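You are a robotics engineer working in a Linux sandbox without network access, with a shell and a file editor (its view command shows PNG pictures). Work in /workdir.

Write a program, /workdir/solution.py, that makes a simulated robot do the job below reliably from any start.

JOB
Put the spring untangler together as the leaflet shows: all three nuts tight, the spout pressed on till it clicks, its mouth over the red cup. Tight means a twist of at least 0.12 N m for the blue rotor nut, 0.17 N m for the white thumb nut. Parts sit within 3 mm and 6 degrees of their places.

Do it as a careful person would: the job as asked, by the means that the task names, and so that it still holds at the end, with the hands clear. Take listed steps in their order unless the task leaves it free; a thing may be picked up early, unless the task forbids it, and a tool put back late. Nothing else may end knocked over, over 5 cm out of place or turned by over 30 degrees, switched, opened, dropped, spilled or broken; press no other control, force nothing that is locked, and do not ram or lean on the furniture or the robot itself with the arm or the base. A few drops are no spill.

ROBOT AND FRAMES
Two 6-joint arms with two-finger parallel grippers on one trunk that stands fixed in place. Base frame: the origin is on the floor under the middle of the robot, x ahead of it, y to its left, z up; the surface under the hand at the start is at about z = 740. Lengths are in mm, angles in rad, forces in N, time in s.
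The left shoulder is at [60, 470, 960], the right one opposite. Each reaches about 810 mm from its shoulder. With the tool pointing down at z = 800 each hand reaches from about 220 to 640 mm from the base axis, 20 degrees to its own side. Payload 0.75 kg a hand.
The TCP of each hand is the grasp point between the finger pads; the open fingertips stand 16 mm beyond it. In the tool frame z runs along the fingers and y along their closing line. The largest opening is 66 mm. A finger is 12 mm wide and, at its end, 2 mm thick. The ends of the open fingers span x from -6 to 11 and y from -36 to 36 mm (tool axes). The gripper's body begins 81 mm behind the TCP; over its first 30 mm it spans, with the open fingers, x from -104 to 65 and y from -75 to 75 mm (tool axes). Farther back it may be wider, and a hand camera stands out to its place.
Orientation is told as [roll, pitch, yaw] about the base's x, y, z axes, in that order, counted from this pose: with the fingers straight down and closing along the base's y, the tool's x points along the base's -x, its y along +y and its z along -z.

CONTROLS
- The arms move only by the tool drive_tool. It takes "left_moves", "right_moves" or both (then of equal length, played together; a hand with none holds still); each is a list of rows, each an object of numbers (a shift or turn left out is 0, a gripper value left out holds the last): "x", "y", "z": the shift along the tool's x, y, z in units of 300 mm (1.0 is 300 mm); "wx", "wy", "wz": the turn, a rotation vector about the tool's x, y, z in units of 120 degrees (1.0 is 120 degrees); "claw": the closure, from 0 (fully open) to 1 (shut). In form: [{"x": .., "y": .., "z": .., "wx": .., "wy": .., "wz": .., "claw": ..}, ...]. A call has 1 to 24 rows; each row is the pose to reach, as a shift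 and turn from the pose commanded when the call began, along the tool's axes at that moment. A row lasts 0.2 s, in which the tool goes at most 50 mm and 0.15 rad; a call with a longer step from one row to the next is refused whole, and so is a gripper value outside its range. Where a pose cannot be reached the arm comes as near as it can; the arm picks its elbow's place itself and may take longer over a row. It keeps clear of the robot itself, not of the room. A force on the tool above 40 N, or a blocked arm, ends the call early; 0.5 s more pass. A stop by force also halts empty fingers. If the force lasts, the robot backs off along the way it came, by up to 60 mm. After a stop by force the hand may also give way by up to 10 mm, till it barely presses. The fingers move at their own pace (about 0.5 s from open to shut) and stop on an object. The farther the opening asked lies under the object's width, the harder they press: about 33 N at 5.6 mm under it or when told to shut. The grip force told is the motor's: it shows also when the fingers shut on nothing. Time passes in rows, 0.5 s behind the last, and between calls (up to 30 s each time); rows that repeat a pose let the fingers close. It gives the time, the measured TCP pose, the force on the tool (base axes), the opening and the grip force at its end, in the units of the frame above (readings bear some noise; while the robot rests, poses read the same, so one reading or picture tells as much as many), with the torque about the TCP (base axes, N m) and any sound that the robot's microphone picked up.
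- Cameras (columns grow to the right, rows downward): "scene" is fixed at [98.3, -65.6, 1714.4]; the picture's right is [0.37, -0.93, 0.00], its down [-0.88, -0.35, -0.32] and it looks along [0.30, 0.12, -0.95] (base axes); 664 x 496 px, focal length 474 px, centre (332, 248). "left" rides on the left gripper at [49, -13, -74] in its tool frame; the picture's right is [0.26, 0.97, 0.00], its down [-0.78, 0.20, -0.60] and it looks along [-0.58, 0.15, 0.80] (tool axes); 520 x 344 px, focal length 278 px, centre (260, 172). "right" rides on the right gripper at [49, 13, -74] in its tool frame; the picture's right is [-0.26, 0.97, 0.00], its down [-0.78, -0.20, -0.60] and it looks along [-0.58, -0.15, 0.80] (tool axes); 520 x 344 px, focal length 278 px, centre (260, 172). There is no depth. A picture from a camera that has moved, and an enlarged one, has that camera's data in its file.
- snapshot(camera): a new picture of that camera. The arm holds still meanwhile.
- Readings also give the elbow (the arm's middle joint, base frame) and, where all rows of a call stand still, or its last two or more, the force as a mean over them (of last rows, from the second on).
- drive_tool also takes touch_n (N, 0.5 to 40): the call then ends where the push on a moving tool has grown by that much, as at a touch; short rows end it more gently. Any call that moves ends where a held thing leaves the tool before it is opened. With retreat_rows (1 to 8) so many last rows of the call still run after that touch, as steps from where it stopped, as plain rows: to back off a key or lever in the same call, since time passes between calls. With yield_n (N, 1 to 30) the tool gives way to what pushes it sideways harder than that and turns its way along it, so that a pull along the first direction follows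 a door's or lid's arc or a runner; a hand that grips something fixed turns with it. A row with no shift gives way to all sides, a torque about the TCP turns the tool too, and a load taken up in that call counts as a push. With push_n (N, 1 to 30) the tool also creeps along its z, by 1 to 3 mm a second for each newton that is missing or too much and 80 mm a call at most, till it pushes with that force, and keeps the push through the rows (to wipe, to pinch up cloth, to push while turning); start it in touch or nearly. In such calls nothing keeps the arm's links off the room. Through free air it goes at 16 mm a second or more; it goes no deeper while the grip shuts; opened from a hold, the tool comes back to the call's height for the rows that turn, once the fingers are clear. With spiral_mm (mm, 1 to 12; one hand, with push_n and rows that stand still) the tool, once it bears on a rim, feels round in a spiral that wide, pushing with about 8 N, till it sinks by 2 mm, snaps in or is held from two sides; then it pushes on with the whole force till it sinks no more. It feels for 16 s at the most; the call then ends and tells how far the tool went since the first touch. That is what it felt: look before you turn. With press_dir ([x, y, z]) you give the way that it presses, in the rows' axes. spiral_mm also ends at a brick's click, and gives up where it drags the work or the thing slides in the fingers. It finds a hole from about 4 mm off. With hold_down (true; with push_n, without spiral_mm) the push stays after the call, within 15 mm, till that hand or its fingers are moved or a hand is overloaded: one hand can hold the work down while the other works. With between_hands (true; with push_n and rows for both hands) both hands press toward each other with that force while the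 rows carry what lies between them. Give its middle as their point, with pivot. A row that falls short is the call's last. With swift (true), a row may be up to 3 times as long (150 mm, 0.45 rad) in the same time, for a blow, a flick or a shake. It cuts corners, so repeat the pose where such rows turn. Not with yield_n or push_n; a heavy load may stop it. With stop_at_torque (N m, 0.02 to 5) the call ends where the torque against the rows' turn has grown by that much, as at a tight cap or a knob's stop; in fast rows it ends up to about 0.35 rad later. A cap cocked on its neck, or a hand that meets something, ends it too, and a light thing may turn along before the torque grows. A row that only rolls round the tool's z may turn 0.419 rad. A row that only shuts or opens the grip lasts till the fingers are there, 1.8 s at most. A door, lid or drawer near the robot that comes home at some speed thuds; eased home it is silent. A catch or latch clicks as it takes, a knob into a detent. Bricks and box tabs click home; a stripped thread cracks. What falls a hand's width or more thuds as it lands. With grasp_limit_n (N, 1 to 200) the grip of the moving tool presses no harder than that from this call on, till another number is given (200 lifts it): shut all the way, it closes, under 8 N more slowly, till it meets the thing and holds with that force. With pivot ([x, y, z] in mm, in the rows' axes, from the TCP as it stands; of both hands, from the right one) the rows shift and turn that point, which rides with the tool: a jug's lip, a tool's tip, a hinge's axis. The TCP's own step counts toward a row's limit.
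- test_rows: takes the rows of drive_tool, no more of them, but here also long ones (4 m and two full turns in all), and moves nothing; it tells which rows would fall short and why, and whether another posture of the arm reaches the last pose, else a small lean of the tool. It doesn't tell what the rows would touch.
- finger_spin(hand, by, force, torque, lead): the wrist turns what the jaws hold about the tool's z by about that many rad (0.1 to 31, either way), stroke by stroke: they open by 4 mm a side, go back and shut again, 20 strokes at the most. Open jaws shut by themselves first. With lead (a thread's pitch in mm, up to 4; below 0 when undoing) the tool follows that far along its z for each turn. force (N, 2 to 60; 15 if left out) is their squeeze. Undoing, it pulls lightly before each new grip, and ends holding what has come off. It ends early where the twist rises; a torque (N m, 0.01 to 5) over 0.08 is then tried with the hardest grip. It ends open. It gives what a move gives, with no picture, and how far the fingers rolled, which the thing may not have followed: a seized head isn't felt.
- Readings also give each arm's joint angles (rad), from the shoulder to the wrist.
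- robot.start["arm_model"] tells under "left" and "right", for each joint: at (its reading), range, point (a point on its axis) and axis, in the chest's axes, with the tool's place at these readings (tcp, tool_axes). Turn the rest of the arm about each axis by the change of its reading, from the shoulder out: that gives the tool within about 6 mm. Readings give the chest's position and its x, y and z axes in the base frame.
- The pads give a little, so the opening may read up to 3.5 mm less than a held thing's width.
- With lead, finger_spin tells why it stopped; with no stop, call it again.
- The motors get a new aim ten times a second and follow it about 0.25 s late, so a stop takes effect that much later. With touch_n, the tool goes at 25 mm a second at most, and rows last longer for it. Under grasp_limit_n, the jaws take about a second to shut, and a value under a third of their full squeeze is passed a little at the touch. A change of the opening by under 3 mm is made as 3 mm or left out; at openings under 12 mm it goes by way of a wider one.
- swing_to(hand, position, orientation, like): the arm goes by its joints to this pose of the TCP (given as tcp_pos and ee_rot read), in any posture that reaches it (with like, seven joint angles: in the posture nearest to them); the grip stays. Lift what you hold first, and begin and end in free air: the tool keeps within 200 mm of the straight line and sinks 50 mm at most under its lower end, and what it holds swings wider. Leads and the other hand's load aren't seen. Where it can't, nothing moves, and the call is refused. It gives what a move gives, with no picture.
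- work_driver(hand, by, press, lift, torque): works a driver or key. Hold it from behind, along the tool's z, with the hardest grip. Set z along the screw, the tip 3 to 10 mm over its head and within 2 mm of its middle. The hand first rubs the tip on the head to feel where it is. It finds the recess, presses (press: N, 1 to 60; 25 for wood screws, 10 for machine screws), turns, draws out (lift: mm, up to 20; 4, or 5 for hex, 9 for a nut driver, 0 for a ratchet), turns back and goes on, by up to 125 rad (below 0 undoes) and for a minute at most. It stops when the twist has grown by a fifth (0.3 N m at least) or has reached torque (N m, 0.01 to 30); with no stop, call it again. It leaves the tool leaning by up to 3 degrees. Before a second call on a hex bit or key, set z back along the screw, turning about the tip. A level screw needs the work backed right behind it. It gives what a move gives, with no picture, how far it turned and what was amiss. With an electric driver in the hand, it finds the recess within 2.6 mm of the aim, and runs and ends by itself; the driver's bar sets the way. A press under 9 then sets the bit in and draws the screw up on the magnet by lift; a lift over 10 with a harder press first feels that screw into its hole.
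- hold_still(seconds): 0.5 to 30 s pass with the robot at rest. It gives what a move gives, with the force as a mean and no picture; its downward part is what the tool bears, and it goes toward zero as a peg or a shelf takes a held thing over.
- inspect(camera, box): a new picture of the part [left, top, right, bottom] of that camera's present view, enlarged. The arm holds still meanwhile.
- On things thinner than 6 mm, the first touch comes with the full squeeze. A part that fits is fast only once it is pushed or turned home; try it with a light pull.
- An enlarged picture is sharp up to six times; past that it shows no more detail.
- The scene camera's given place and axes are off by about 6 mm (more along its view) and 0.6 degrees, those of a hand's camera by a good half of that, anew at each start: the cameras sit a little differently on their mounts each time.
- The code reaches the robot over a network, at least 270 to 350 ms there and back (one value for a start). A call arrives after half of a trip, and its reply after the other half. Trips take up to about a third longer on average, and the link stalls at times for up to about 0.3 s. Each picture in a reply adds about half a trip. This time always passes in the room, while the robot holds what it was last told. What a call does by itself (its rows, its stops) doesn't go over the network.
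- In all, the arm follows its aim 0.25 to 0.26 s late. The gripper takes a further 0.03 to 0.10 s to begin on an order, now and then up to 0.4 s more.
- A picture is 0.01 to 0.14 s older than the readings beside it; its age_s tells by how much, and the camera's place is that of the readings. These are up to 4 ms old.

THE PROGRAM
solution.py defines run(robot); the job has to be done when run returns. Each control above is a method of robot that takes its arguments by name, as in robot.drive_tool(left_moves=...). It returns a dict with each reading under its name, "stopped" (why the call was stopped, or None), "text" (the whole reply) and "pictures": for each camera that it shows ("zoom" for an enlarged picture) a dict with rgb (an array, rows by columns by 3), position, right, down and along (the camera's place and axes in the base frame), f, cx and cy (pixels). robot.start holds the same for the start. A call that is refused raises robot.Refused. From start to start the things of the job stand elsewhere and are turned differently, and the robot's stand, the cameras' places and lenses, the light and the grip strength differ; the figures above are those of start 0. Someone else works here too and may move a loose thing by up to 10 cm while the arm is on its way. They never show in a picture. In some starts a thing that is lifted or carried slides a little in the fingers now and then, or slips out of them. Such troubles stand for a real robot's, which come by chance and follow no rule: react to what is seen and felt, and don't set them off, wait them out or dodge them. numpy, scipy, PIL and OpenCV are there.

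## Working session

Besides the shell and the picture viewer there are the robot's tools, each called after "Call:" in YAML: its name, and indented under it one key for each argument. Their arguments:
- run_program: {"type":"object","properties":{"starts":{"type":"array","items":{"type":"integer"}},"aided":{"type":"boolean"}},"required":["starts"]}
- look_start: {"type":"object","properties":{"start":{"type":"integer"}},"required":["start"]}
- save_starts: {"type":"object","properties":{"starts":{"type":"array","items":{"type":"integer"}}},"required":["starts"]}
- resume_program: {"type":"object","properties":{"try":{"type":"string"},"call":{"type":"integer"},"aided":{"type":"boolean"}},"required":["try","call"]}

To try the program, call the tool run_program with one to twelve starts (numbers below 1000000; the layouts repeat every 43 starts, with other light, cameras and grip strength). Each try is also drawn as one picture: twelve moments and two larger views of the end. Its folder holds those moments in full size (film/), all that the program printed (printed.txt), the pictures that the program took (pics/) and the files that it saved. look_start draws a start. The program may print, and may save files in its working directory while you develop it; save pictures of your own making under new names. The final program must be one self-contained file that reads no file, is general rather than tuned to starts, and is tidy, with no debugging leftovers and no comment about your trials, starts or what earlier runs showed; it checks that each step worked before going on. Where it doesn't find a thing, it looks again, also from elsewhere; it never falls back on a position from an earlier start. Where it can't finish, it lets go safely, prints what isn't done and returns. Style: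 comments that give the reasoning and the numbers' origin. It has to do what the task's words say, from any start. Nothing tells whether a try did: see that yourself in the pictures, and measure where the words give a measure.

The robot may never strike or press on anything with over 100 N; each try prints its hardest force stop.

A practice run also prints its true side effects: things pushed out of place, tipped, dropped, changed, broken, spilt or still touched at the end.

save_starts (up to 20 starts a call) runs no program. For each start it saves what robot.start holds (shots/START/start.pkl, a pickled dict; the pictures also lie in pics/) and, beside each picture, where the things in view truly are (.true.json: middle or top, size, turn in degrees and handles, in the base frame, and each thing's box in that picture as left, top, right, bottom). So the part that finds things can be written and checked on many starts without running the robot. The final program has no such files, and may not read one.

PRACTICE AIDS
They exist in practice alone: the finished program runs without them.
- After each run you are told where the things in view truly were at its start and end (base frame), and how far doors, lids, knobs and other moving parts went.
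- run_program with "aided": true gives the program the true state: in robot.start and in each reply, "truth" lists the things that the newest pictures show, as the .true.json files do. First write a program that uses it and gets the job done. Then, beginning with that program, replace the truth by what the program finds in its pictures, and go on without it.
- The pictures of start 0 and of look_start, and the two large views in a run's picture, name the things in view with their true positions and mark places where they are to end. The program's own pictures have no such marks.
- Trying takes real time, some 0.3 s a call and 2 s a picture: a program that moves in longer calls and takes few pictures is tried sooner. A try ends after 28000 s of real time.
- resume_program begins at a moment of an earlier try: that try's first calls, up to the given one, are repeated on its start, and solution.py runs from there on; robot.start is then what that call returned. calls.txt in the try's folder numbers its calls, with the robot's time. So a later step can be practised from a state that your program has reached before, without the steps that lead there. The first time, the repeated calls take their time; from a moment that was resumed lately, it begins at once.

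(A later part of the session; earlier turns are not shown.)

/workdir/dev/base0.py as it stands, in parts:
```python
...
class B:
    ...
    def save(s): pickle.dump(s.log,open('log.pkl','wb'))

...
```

View /workdir/pics/m12.png

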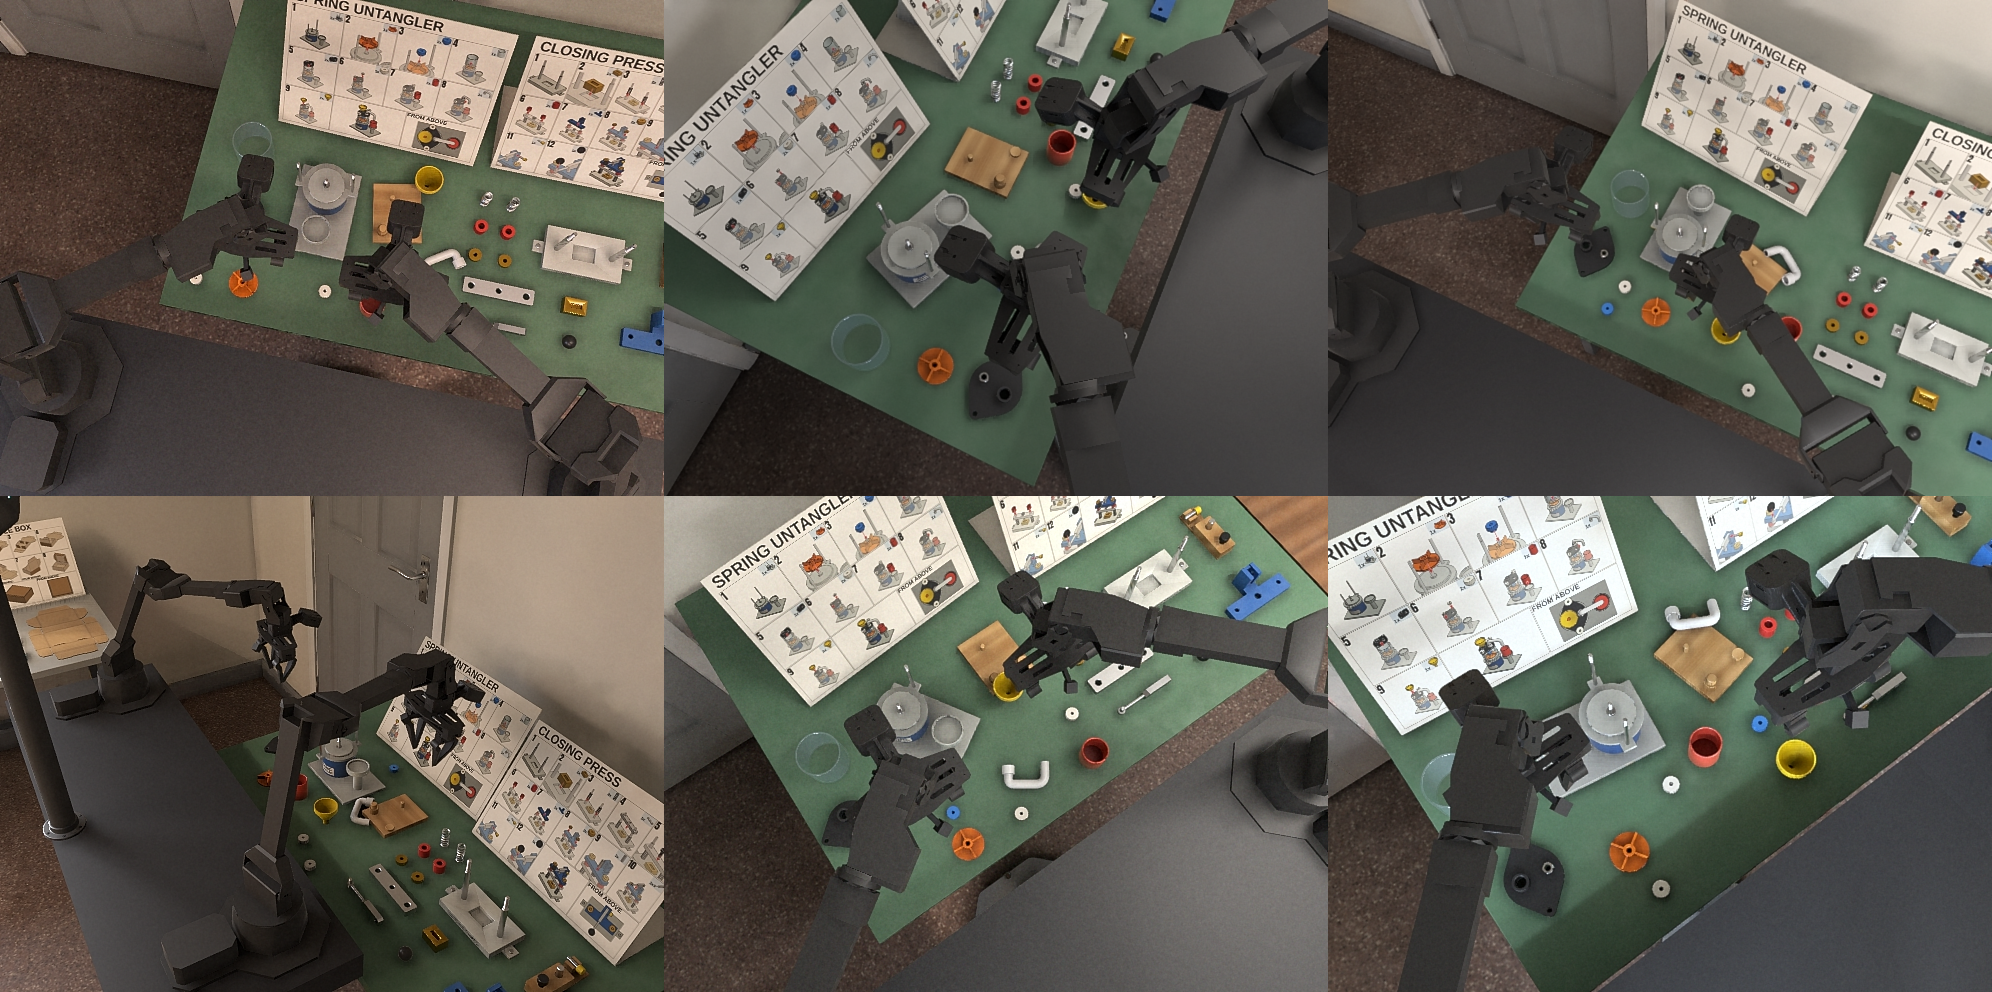

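```bash
cd /workdir; python3 - <<'EOF'
import pickle,numpy as np
from PIL import Image
L=pickle.load(open('runs/006_start1/log.pkl','rb'))
zs=[]
last=None
for i,(n,k,r,st) in enumerate(L):
    if n=='drive_tool':
        ex=[l for l in r['text'].split('\n') if not l.startswith(('left_','right_','t:','chest','left joints','right joints'))]
        if ex: print(i,ex)
    tr=r.get('truth')
    if tr:
        th=tr['things'] if isinstance(tr,dict) else tr
        for t in th:
            if t['name']=='clear drum' and t['centre']!=last: last=t['centre']; print(i,n,st['t'],last,st['left_tcp_pos'])
    if n=='inspect': zs.append((i,r['pictures']['zoom']['rgb']))
print(type(tr), [ (i,z.shape[1]) for i,z in zs])
def sheet(zs,name,c=3):
    h,w=zs[0][1].shape[:2]
    M=Image.new('RGB',(w*c,h*((len(zs)+c-1)//c)))
    for j,(i,z) in enumerate(zs): M.paste(Image.fromarray(z),((j%c)*w,(j//c)*h))
    M.save(name)
sheet([zs[i] for i in [1,2,4,5,7,9,10,11,13]],'pics/a.png')
sheet(zs[22:],'pics/b.png',4)
EOF
```

```text
0 drive_tool 2.3 [512.0, 197.0, 775.0] [310.2, 169.8, 1105.8]
10 ["left hand out of reach, approached as far as the arm can: row 1 (row 1: the arm can't take that pose from this posture; short by 6.0 mm and 0.035 rad)"]
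77 drive_tool 104.5 [572.0, 218.0, 775.0] [404.2, 262.2, 818.4]
78 snapshot 104.5 [577.0, 220.0, 775.0] [404.2, 262.2, 818.4]
<class 'list'> [(3, 520), (6, 520), (9, 520), (12, 520), (15, 520), (19, 520), (22, 520), (25, 520), (28, 520), (32, 520), (36, 520), (39, 520), (42, 520), (45, 520), (48, 664), (49, 664), (50, 664), (51, 664), (52, 664), (53, 664), (54, 664), (55, 664), (59, 520), (64, 520), (69, 520), (74, 520), (79, 520), (84, 520), (89, 520), (95, 520), (100, 520), (105, 520), (110, 520)]
```

View /workdir/pics/a.png

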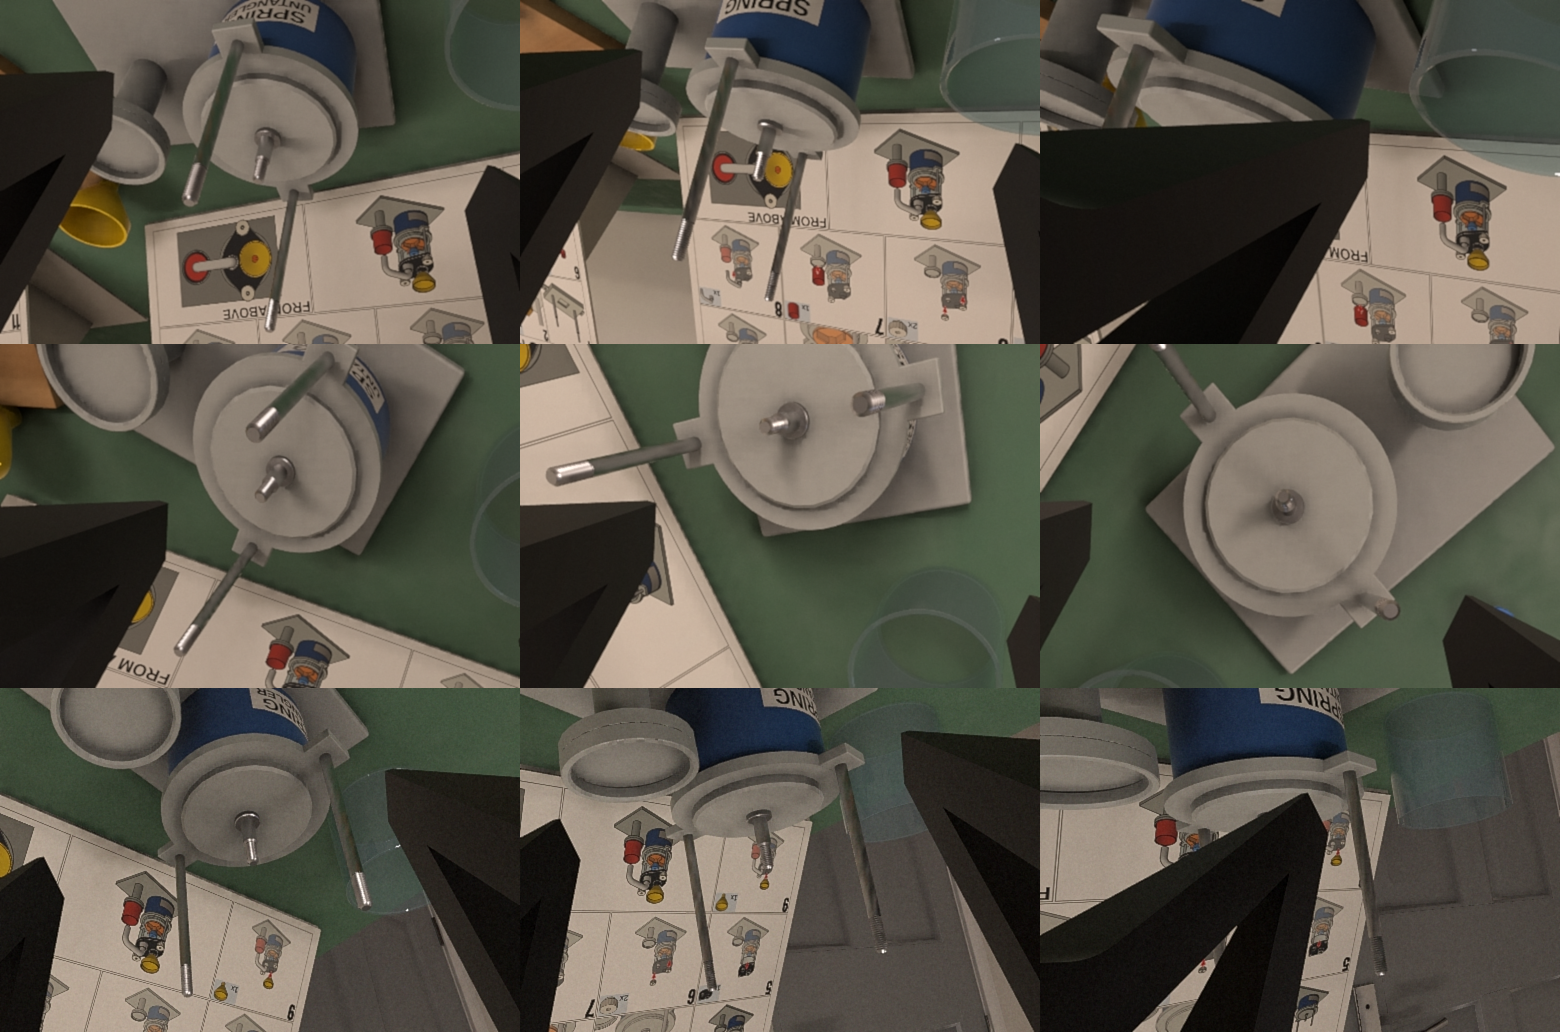

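View /workdir/pics/b.png

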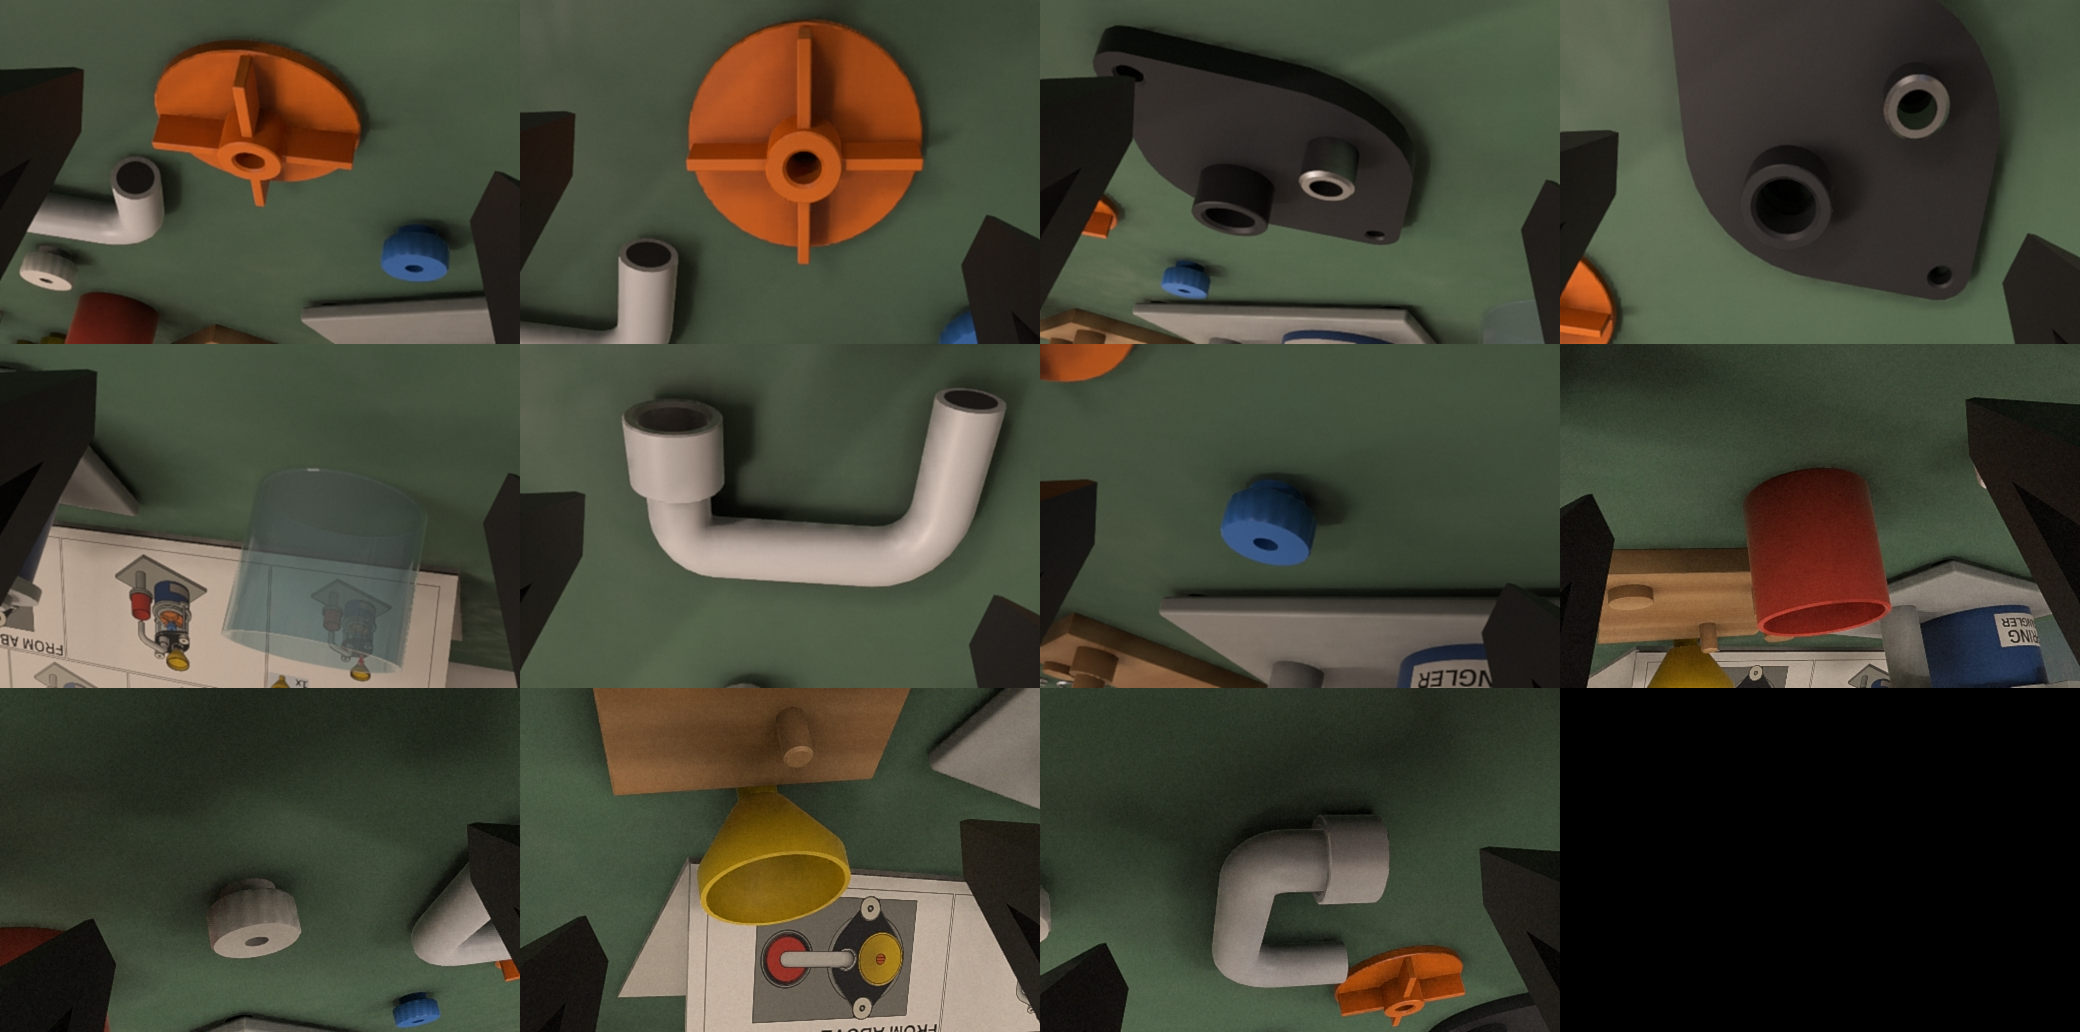

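```bash
cd /workdir; cat > dev/fit0.py <<'EOF'
import numpy as np, cv2, pickle
from scipy.spatial.transform import Rotation as Rot
from scipy import ndimage as ndi
def rv(v): return Rot.from_rotvec(v).as_matrix()
def T_(R=np.eye(3),p=(0,0,0)):
    T=np.eye(4); T[:3,:3]=R; T[:3,3]=p; return T
def inv(T): return T_(T[:3,:3].T,-T[:3,:3].T@T[:3,3])
def app(T,P): return np.asarray(P,float)@T[:3,:3].T+T[:3,3]
def dT(d): return T_(rv(d[3:]),d[:3])
class Pic:
    def __init__(s,d):
        s.rgb=d['rgb']; s.f,s.c=d['f'],np.array([d['cx'],d['cy']])-0.5
        U,_,V=np.linalg.svd(np.array([d['right'],d['down'],d['along']]).T); s.T=T_(U@V,d['position'])
        g=cv2.GaussianBlur(s.rgb.astype(np.float32),(0,0),0.8); s.g=np.sqrt(g+4)
        s.h,s.w=s.rgb.shape[:2]
    def px(s,Pc): return s.c+s.f*Pc[...,:2]/np.maximum(Pc[...,2:],1e-3)
    def at(s,uv,img=None):
        img=s.g if img is None else img
        sh=uv.shape[:-1]; m=uv.reshape(sh[0],-1,2).astype(np.float32)
        return cv2.remap(img,m[...,0],m[...,1],cv2.INTER_CUBIC,borderMode=cv2.BORDER_REPLICATE).reshape(*sh,-1)
# features: ('o',x,y,z,r,n) circle; ('l',a,b,n) line; ('s',x,y,z0,z1,r0,r1,n) limbs ; ('t',pts,tangents,r) tube
def samples(feats,eye):
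    P,T,I=[],[],[]
    for i,f in enumerate(feats):
        if f[0]=='o':
            _,x,y,z,r,n=f[:6]; a0,a1=f[6:] if len(f)>6 else (0,2*np.pi)
            a=a0+(np.arange(n)+.5)/n*(a1-a0)
            P.append(np.c_[x+r*np.cos(a),y+r*np.sin(a),0*a+z]); T.append(np.c_[-np.sin(a),np.cos(a),0*a])
        elif f[0]=='l':
            _,a,b,n=f; a=np.array(a,float); b=np.array(b,float); t=(np.arange(n)+1)/(n+1)
            P.append(a+t[:,None]*(b-a)); T.append(np.tile((b-a)/np.linalg.norm(b-a),(n,1)))
        elif f[0]=='s':
            _,x,y,z0,z1,r0,r1,n=f; k=(r1-r0)/(z1-z0); e=eye-[x,y,z0]
            c=np.clip((r0+k*e[2])/np.hypot(e[0],e[1]),-1,1); t=(np.arange(n)+1)/(n+1); p=[];q=[]
            for sg in(1,-1):
                a=np.arctan2(e[1],e[0])+sg*np.arccos(c); u=np.array([np.cos(a),np.sin(a),0])
                A=np.array([x,y,z0])+r0*u; Bb=np.array([x,y,z1])+r1*u
                p.append(A+t[:,None]*(Bb-A)); q.append(np.tile((Bb-A)/np.linalg.norm(Bb-A)*sg,(n,1)))
            P.append(np.vstack(p)); T.append(np.vstack(q))
        elif f[0]=='t':
            _,C,D,r=f; v=eye-C; v=v-D*(v*D).sum(1)[:,None]; d=np.linalg.norm(v,axis=1)[:,None]; v=v/d
            w=np.cross(D,v); c=r/d; s_=np.sqrt(np.maximum(1-c*c,0))
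            P.append(np.vstack([C+r*(c*v+s_*w),C+r*(c*v-s_*w)])); T.append(np.vstack([D,-D]))
        I.append(np.full(len(P[-1]),i))
    return np.vstack(P),np.vstack(T),np.concatenate(I)
# solids ('c',x,y,z0,z1,r0,r1), ('b',lo,hi), ('k',centre,r)
def hidden(solids,P,eye,m=0.25):
    D=eye-P; out=np.zeros(len(P),bool); Dz=np.where(abs(D)<1e-9,1e-9,D)
    for s in solids:
        if s[0]=='b':
            a=(np.array(s[1])+m-P)/Dz; b=(np.array(s[2])-m-P)/Dz
            out|=np.maximum(np.minimum(a,b).max(1),0)<np.minimum(np.maximum(a,b).min(1),1)
        elif s[0]=='k':
            v=s[1]-P; t=np.clip((v*D).sum(1)/(D*D).sum(1),0,1); out|=np.linalg.norm(v-t[:,None]*D,axis=1)<s[2]-m
        else:
            _,x,y,z0,z1,r0,r1=s; a=(z0+m-P[:,2])/Dz[:,2]; b=(z1-m-P[:,2])/Dz[:,2]
            lo=np.maximum(np.minimum(a,b),0); hi=np.minimum(np.maximum(a,b),1)
            k=(r1-r0)/(z1-z0); r=r0-m+k*(P[:,2]-z0); dr=k*D[:,2]; q=P[:,:2]-[x,y]
            A=(D[:,:2]**2).sum(1)-dr*dr; Bq=(q*D[:,:2]).sum(1)-r*dr; Cq=(q*q).sum(1)-r*r
            t=np.clip(-Bq/np.where(A>1e-9,A,1e-9),lo,np.maximum(hi,lo))
            f=np.min([A*u*u+2*Bq*u+Cq for u in(t,lo,hi)],0)
            out|=(lo<hi)&(f<0)
    return out
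def profile(pic,uv,n,R):
    s=np.arange(-R-1,R+2)[None,:,None]; t=np.c_[-n[:,1],n[:,0]]
    v=sum(pic.at(uv[:,None]+s*n[:,None]+o*t[:,None]) for o in(-1.5,0,1.5))/3
    return np.linalg.norm(v[:,2:]-v[:,:-2],axis=2)/2
def view(pic,Tco,feats,solids,mask=None):
    eye=inv(Tco)[:3,3]; P,T,I=samples(feats,eye); Pc=app(Tco,P); uv=pic.px(Pc)
    t=pic.px(app(Tco,P+.05*T))-uv; L=np.linalg.norm(t,axis=1); t/=L[:,None]+1e-12; n=np.c_[t[:,1],-t[:,0]]
    ok=(Pc[:,2]>10)&(uv>3).all(1)&(uv[:,0]<pic.w-4)&(uv[:,1]<pic.h-4)&~hidden(solids,P,eye)
    if mask is not None: ok[ok]&=~mask[uv[ok,1].round().astype(int),uv[ok,0].round().astype(int)]
    return P,Pc,uv,n,I,ok
def peaks(E,R,sig,thr=0.04):
    m=(E[:,1:-1]>=E[:,:-2])&(E[:,1:-1]>E[:,2:])&(E[:,1:-1]>thr); s=np.arange(-R+1,R)
    sc=np.where(m,np.sqrt(np.minimum(E[:,1:-1],0.6))*np.exp(-.5*(s/sig)**2),0); j=sc.argmax(1); i=np.arange(len(E))
    a,b,c=E[i,j],E[i,j+1],E[i,j+2]
    return s[j]+.5*(a-c)/np.minimum(a-2*b+c,-1e-9),np.where(sc.max(1)>0,np.minimum(b,.4)/.4,0)
def jac(pic,Tco,P,Pc,n):
    g=pic.f*np.c_[n/Pc[:,2:],-(n*Pc[:,:2]).sum(1)/Pc[:,2]**2]@Tco[:3,:3]
    return np.c_[g,np.cross(P,g)]
def coarse(pic,Tco,feats,solids,R=60,mask=None,rolls=(-4,-2,0,2,4)):
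    gx=cv2.Sobel(pic.g,-1,1,0)/8; gy=cv2.Sobel(pic.g,-1,0,1)/8
    maps=[]
    for a in np.arange(8)*np.pi/8:
        e=np.linalg.norm(gx*np.cos(a)+gy*np.sin(a),axis=2); e2=np.linalg.norm(-gx*np.sin(a)+gy*np.cos(a),axis=2)
        e=np.clip(e-e2,0,.25)
        if mask is not None: e[mask]=0.03
        maps.append(np.pad(cv2.GaussianBlur(cv2.dilate(e.astype(np.float32),np.ones((3,3))),(0,0),1.5),R,constant_values=0.03))
    best=(-1,)
    for ro in rolls:
      for sc in(0.97,1,1.03):
        T=T_(rv([0,0,np.radians(ro)]))@Tco; c=app(Tco,samples(feats,inv(Tco)[:3,3])[0].mean(0)); T[:3,3]+=c*sc-rv([0,0,np.radians(ro)])@c
        P,Pc,uv,n,I,ok=view(pic,T,feats,solids); S=np.zeros((2*R+1,2*R+1),np.float32)
        for (u,v),k in zip(uv[ok].round().astype(int),(np.round(np.arctan2(n[ok,1],n[ok,0])/np.pi*8).astype(int)%8)):
            S+=maps[k][v:v+2*R+1,u:u+2*R+1]
        S/=max(ok.sum(),1)
        if S.max()>best[0]:
            v,u=np.unravel_index(S.argmax(),S.shape); best=(S.max(),T,u-R,v-R,uv[ok].mean(0))
    _,T,du,dv,c=best; a=np.r_[c-pic.c,pic.f]; b=a+[du,dv,0]
    return T_(Rot.align_vectors([b],[a])[0].as_matrix())@T
def refine(pic,Tco,feats,solids,mask=None,sigs=(6,4,3,2,1.5,1.2,1,1),prior=None):
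    for sig in sigs:
        P,Pc,uv,n,I,ok=view(pic,Tco,feats,solids,mask); R=int(2.5*sig+2)
        d,w=peaks(profile(pic,uv[ok],n[ok],R),R,sig); J=jac(pic,Tco,P[ok],Pc[ok],n[ok]); x=np.zeros(6)
        for _ in range(4):
            W=w/(1+((d-J@x)/(sig*.5))**2); H=J.T@(W[:,None]*J)+np.diag([.01]*3+[50]*3); x=np.linalg.solve(H,J.T@(W*d))
        Tco=Tco@dT(x)
    r=d-J@x
    return Tco,np.mean((abs(r)<1)&(w>0)),np.median(abs(r[w>0]))
def draw(pic,Tco,feats,solids,mask=None,k=2,im=None):
    P,Pc,uv,n,I,ok=view(pic,Tco,feats,solids,mask)
    if im is None: im=cv2.resize(pic.rgb,None,fx=k,fy=k,interpolation=cv2.INTER_CUBIC)
    for u in uv[ok]: cv2.circle(im,tuple(((u+.5)*k-.5).round().astype(int)),1,(255,0,255),-1)
    return im
def sheet(ims,name,c=2):
    h=max(i.shape[0] for i in ims); w=max(i.shape[1] for i in ims); M=np.zeros((h*((len(ims)+c-1)//c),w*c,3),np.uint8)
    for j,i in enumerate(ims): M[(j//c)*h:(j//c)*h+i.shape[0],(j%c)*w:(j%c)*w+i.shape[1]]=i
    cv2.imwrite(name,M[...,::-1])
def darkmask(pic):
    g=cv2.GaussianBlur(pic.rgb,(0,0),1.5).max(2)<48
    g=ndi.binary_opening(g,iterations=5); return ndi.binary_dilation(g,iterations=4)
def bundle(pics,Ts,model,par,free,masks,sigs=(4,3,2,1.5,1,1,1),prior={},posefree=None):
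    par=dict(par)
    for sig in sigs:
        nP=len(free); N=nP+6*len(pics); rows=[]
        feats,solids=model(par)
        for k,(pic,T) in enumerate(zip(pics,Ts)):
            P,Pc,uv,n,I,ok=view(pic,T,feats,solids,masks[k]); R=int(2.5*sig+2)
            d,w=peaks(profile(pic,uv[ok],n[ok],R),R,sig); J=np.zeros((ok.sum(),N)); j6=jac(pic,T,P[ok],Pc[ok],n[ok])
            J[:,nP+6*k:nP+6*k+6]=j6
            for j,nm in enumerate(free):
                q=dict(par); q[nm]+=.01; P2=samples(model(q)[0],inv(T)[:3,3])[0]; J[:,j]=((P2-P)[ok]*j6[:,:3]).sum(1)/.01
            rows.append((J,d,w,I[ok]))
        J,d,w,I=[np.concatenate(a) for a in zip(*rows)]; x=np.zeros(N)
        for _ in range(4):
            W=w/(1+((d-J@x)/(sig*.5))**2); H=J.T@(W[:,None]*J)+np.diag([.05]*nP+([.01]*3+[50]*3)*len(pics)); x=np.linalg.solve(H,J.T@(W*d))
        for j,nm in enumerate(free): par[nm]+=x[j]
        Ts=[T@dT(x[nP+6*k:nP+6*k+6]) for k,T in enumerate(Ts)]
    r=d-J@x; sd=np.sqrt(np.diag(np.linalg.inv(H)))[:nP]*.5
    print(' '.join('%s=%.2f(%.2f)'%(nm,par[nm],s) for nm,s in zip(free,sd)))
    print('feat:',' '.join('%d:%.2f/%.2f'%(i,np.mean((abs(r[I==i])<1)&(w[I==i]>0)),np.median(r[I==i])) for i in np.unique(I)))
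    return par,Ts
EOF
python3 - <<'EOF'
import sys; sys.path.insert(0,'/workdir/dev')
from fit0 import *
import json
d=json.load(open('/workdir/runs/004_start1/pics/008_zoom.json')); print(d)
def bp(u,v,z):
    r=np.array(d['right'])*(u-d['cx'])+np.array(d['down'])*(v-d['cy'])+np.array(d['along'])*d['f']; p=np.array(d['position']); return p+r*(z-p[2])/r[2]
a,b=bp(290,28,906),bp(215,248,906); c=(a+b)/2; ey=(a-b)/np.linalg.norm(a-b); ex=np.array([ey[1],-ey[0],0]); print(c,np.linalg.norm(a-b),np.degrees(np.arctan2(ex[1],ex[0])))
def loc(u,v,z): q=bp(u,v,z)-c; return np.round([q@ex,q@ey],1)
for u in [(181,132),(557,237),(487,477),(101,370)]: print(loc(*u,748))
for nm,u in [('shafttip',(256,191)),('ring',(258,231)),('disc',(257,224)),('hold',(458,276))]:
    print(nm,[(z,loc(*u,z).tolist()) for z in (790,800,810,820,830,840,850)])
for u in [(152,231),(364,231),(176,224),(339,224),(394,276),(523,276),(404,276),(276,103),(319,114),(196,346),(240,358)]: print(u,loc(*u,812))
EOF
```

```text
{'position': [1.4, -5.1, 2013.5], 'right': [0.0783, -0.9969, 0.0], 'down': [-0.9387, -0.0737, -0.3366], 'along': [0.3356, 0.0264, -0.9416], 'f': 2938.8, 'cx': 319.1, 'cy': 422.7, 'age_s': 0.078}
[519.634295    63.13497081 906.        ] 104.83574103968138 -102.32835549847955
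[-58.7  62.5]
[126.2  61.9]
[126.9 -61.7]
[-57.2 -63. ]
shafttip [(790, [-9.2, 25.8]), (800, [-7.7, 21.6]), (810, [-6.1, 17.4]), (820, [-4.6, 13.1]), (830, [-3.1, 8.9]), (840, [-1.6, 4.7]), (850, [-0.0, 0.4])]
ring [(790, [-2.5, 7.2]), (800, [-1.0, 3.1]), (810, [0.5, -1.0]), (820, [2.0, -5.0]), (830, [3.4, -9.1]), (840, [4.9, -13.2]), (850, [6.4, -17.3])]
disc [(790, [-3.9, 10.4]), (800, [-2.4, 6.3]), (810, [-0.9, 2.1]), (820, [0.5, -2.0]), (830, [2.0, -6.1]), (840, [3.5, -10.2]), (850, [5.0, -14.3])]
hold [(790, [90.3, 12.2]), (800, [91.0, 8.1]), (810, [91.7, 4.0]), (820, [92.4, -0.2]), (830, [93.1, -4.3]), (840, [93.8, -8.4]), (850, [94.5, -12.5])]
(152, 231) [-44.3 -15.4]
(364, 231) [45.9 11.9]
(176, 224) [-35.1  -9.1]
(339, 224) [34.3 11.9]
(394, 276) [64.7 -5. ]
(523, 276) [119.3  11.5]
(404, 276) [69.  -3.8]
(276, 103) [-10.   60.6]
(319, 114) [10.1 61. ]
(196, 346) [ -9. -62.]
(240, 358) [ 11.1 -61.8]
```

```bash
cd /workdir; cat > dev/geo1.py <<'EOF'
import sys; sys.path.insert(0,'/workdir/dev')
from fit0 import *
def base(p):
    x0,x1,y1,zp=p['x0'],p['x0']+p['len'],p['y1'],p['zp']
    C=[(x0,-y1),(x1,-y1),(x1,y1),(x0,y1)]
    F=[('l',(*C[i],zp),(*C[(i+1)%4],zp),30) for i in range(4)]          #0-3
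    F+=[('l',(*C[i],0),(*C[(i+1)%4],0),20) for i in range(4)]           #4-7
    F+=[('o',0,0,p['zr'],p['rr'],70),('o',0,0,p['zr0'],p['rr'],50),('o',0,0,p['zd'],p['rd'],60),('o',0,0,zp,p['rm'],50),('s',0,0,zp,p['zr0'],p['rm'],p['rm'],12)] #8-12
    for s in(1,-1):
        F+=[('s',0,s*p['yr'],p['ze'],p['zt']-2,p['rrod'],p['rrod'],25),('o',0,s*p['yr'],p['zt'],p['rtip'],10)]  #13,14,  18,19
        ex,ey=p['ex'],s*p['ey']
        F+=[('l',(-ex,ey,p['ze']),(ex,ey,p['ze']),6),('l',(-ex,s*47,p['ze']),(-ex,ey,p['ze']),5),('l',(ex,s*47,p['ze']),(ex,ey,p['ze']),5)]
    F+=[('o',p['xh'],0,p['zh'],p['rh'],50),('o',p['xh'],0,p['zh'],p['rhi'],40),('o',p['xh'],0,p['zh0'],p['rh'],40),('s',p['xh'],0,zp,p['zh0'],p['rp'],p['rp'],10),('o',p['xh'],0,zp,p['rp'],16),('o',p['xh'],0,p['zhf'],p['rhi'],30)] #23-28
    F+=[('o',0,0,p['zs'],p['rst'],10),('s',0,0,p['zc'],p['zs1'],p['rs'],p['rs'],6),('s',0,0,p['zs1'],p['zs']-1,3,3,6),('o',0,0,p['zc'],p['rc'],16),('o',0,0,p['zs1'],p['rs'],10)]  #29-33
    S=[('b',(x0,-y1,0),(x1,y1,zp)),('c',0,0,zp,p['zr0'],p['rm'],p['rm']),('c',0,0,p['zr0'],p['zr'],p['rr'],p['rr']),('c',0,0,p['zr']-1,p['zd'],p['rd'],p['rd']),
       ('b',(-p['ex'],-p['ey'],p['zr0']),(p['ex'],p['ey'],p['ze'])),('c',0,p['yr'],p['ze'],p['zt']-1,3,3),('c',0,-p['yr'],p['ze'],p['zt']-1,3,3),
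       ('c',p['xh'],0,zp,p['zh0'],p['rp'],p['rp']),('c',p['xh'],0,p['zh0'],p['zhf'],p['rh'],p['rh']),('c',0,0,p['zd'],p['zs1'],4,4),('c',0,0,p['zs1'],p['zs']-1,3,3)]
    return F,S
par=dict(x0=-58,len=184,y1=62,zp=8,zr=68,rr=47,zr0=62,zd=72,rd=36,rm=44,yr=52,ze=68,zt=166,rrod=3,rtip=2.5,ex=10,ey=62,xh=92,zh=80,rh=28,rhi=25,zh0=70,rp=10,zhf=74,zs=111,rst=2.5,zc=78,zs1=94,rs=4,rc=6.5)
if __name__=='__main__':
    L=pickle.load(open('runs/006_start1/log.pkl','rb'))
    Tb=T_(rv([0,0,np.radians(-103)]),np.array([509,28,740])-rv([0,0,np.radians(-103)])@[34,0,0])
    F,S=base(par); pics=[];Ts=[];ms=[];ims=[];idx=[]
    for i,(n,k,r,st) in enumerate(L[:56]):
        if n in('snapshot','inspect') and i not in(47,49,50,51,52,53,54,11,12):
            d=list(r['pictures'].values())[0]; pic=Pic(d); m=darkmask(pic) if k['camera']!='scene' else None
            if n=='snapshot' or k['camera']=='scene':
                T=coarse(pic,inv(pic.T)@Tb,F,S,mask=m,R=70); Tl=T
            else: T=Tl
            T,q,e=refine(pic,T,F,S,m); Tl=T
            print(i,k['camera'],round(q,2),round(e,2),end=' | ')
            pics.append(pic);Ts.append(T);ms.append(m);idx.append(i)
    free=[k for k in par if k not in('len','y1','zp')]
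    par,Ts=bundle(pics,Ts,base,par,free,ms)
    F,S=base(par)
    pickle.dump((par,Ts,idx),open('dev/geo1.pkl','wb'))
    sheet([draw(pics[j],Ts[j],F,S,ms[j],k=2 if pics[j].w<600 else 1) for j in (5,9,21,len(pics)-2)],'pics/a.png')
    for pic,T,i in zip(pics,Ts,idx):
        Tt=Tb@inv(T); st=L[i][3]; h=L[i][1]['camera']
        if L[i][0]=='inspect':
            print(i,h,np.round(Tt[:3,3]-pic.T[:3,3],1),np.round(np.degrees(Rot.from_matrix(Tt[:3,:3]@pic.T[:3,:3].T).as_rotvec()),2),np.round(st.get(h+'_joint angles',0),2))
EOF
python3 dev/geo1.py
```

```text
2 left 0.67 0.62 | 3 left 0.71 0.59 | 5 left 0.66 0.63 | 6 left 0.61 0.63 | 8 left 0.6 0.74 | 9 left 0.57 0.68 | 14 left 0.73 0.42 | 15 left 0.65 0.65 | 18 left 0.76 0.4 | 19 left 0.72 0.58 | 21 left 0.75 0.52 | 22 left 0.67 0.56 | 24 left 0.76 0.49 | 25 left 0.72 0.62 | 27 left 0.68 0.52 | 28 left 0.62 0.67 | 31 left 0.74 0.42 | 32 left 0.7 0.37 | 35 right 0.61 0.84 | 36 right 0.76 0.41 | 38 right 0.64 0.7 | 39 right 0.6 0.76 | 41 right 0.63 0.57 | 42 right 0.62 0.68 | 44 right 0.52 0.92 | 45 right 0.53 0.94 | 48 scene 0.6 0.74 | 55 scene 0.63 0.64 | x0=-57.94(0.02) zr=70.25(0.04) rr=47.09(0.01) zr0=64.14(0.05) zd=74.41(0.04) rd=36.03(0.01) rm=41.61(0.02) yr=51.88(0.02) ze=69.56(0.05) zt=164.22(0.06) rrod=2.80(0.01) rtip=1.98(0.02) ex=10.02(0.02) ey=61.11(0.03) xh=92.11(0.03) zh=80.22(0.05) rh=26.74(0.02) rhi=25.03(0.02) zh0=70.58(0.07) rp=11.51(0.03) zhf=75.31(0.05) zs=108.08(0.07) rst=1.97(0.03) zc=78.63(0.06) zs1=93.52(0.08) rs=3.88(0.02) rc=6.99(0.02)
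feat: 0:0.92/-0.16 1:0.91/-0.03 2:0.92/0.05 3:0.93/-0.05 4:0.36/0.79 5:0.62/0.54 7:0.78/0.39 8:0.77/-0.09 9:0.74/0.11 10:0.79/0.02 11:0.70/0.09 12:0.73/-0.08 13:0.84/0.05 14:0.61/-0.02 15:0.91/-0.03 16:0.83/-0.15 17:0.84/-0.25 18:0.87/0.05 19:0.73/-0.03 20:0.87/-0.13 21:0.77/0.47 22:0.87/0.16 23:0.51/0.03 24:0.44/-0.38 25:0.42/-0.02 26:0.59/-0.11 27:0.81/0.26 28:0.76/0.08 29:0.68/0.01 30:0.67/-0.07 31:0.70/0.07 32:0.79/-0.04 33:0.72/-0.03
3 left [2.4 0.9 0.2] [-2.56  0.22  0.68] [0.73 0.37 0.   1.2  0.   1.4  0.  ]
6 left [2.5 0.5 1.6] [-2.57  0.24  1.26] [ 0.73  0.18  0.    1.68  0.    0.95 -0.  ]
9 left [2.8 2.7 4.6] [-2.14  0.16  2.03] [ 0.73  0.01  0.    2.3   0.02  0.13 -0.02]
15 left [-1.5  5.8  2.2] [-0.8   2.02  2.05] [ 0.55  0.14  0.    2.29 -2.92  0.07  2.93]
19 left [2.2 3.2 1.5] [-2.42  0.31  0.77] [ 0.73  0.44  0.    1.16 -0.01  1.34  0.7 ]
22 left [ 0.1 -1.  -0.8] [-2.83  0.21  0.74] [ 0.73  0.44  0.    1.16 -0.    1.32 -0.69]
25 left [0.8 6.2 2.2] [-2.38  0.58  0.86] [0.73 0.48 0.   1.17 0.   1.22 1.56]
28 left [-2.8 -0.5 -1.1] [-2.99  0.42  0.76] [ 0.73  0.48  0.    1.18  0.    1.23 -1.57]
32 left [-2.2  7.   1.2] [-2.64  0.84  0.77] [ 0.73  0.48  0.    1.22 -0.    1.01  2.62]
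36 right [-8.7  4.2  1.8] [ 1.22 -2.35 -0.57] [ 0.86  0.45  0.    1.24 -0.01  1.12  0.  ]
39 right [-5.9 10.9 21.9] [-0.86  0.71 -1.03] [ 0.86  0.28  0.    1.96  0.02  0.22 -0.03]
42 right [-8.7  0.4  4.4] [ 1.12 -1.86  0.3 ] [ 0.7   0.33  0.    1.95  0.07  0.07 -0.07]
45 right [ 5.5 -5.4 12.6] [0.55 0.73 3.84] [ 1.02  0.36  0.    1.94 -0.16  0.05  0.16]
48 scene [ 3.9  6.1 -9.7] [-0.04  0.16 -0.75] 0
55 scene [ 3.8  5.4 -9. ] [ 0.    0.17 -0.76] 0
```

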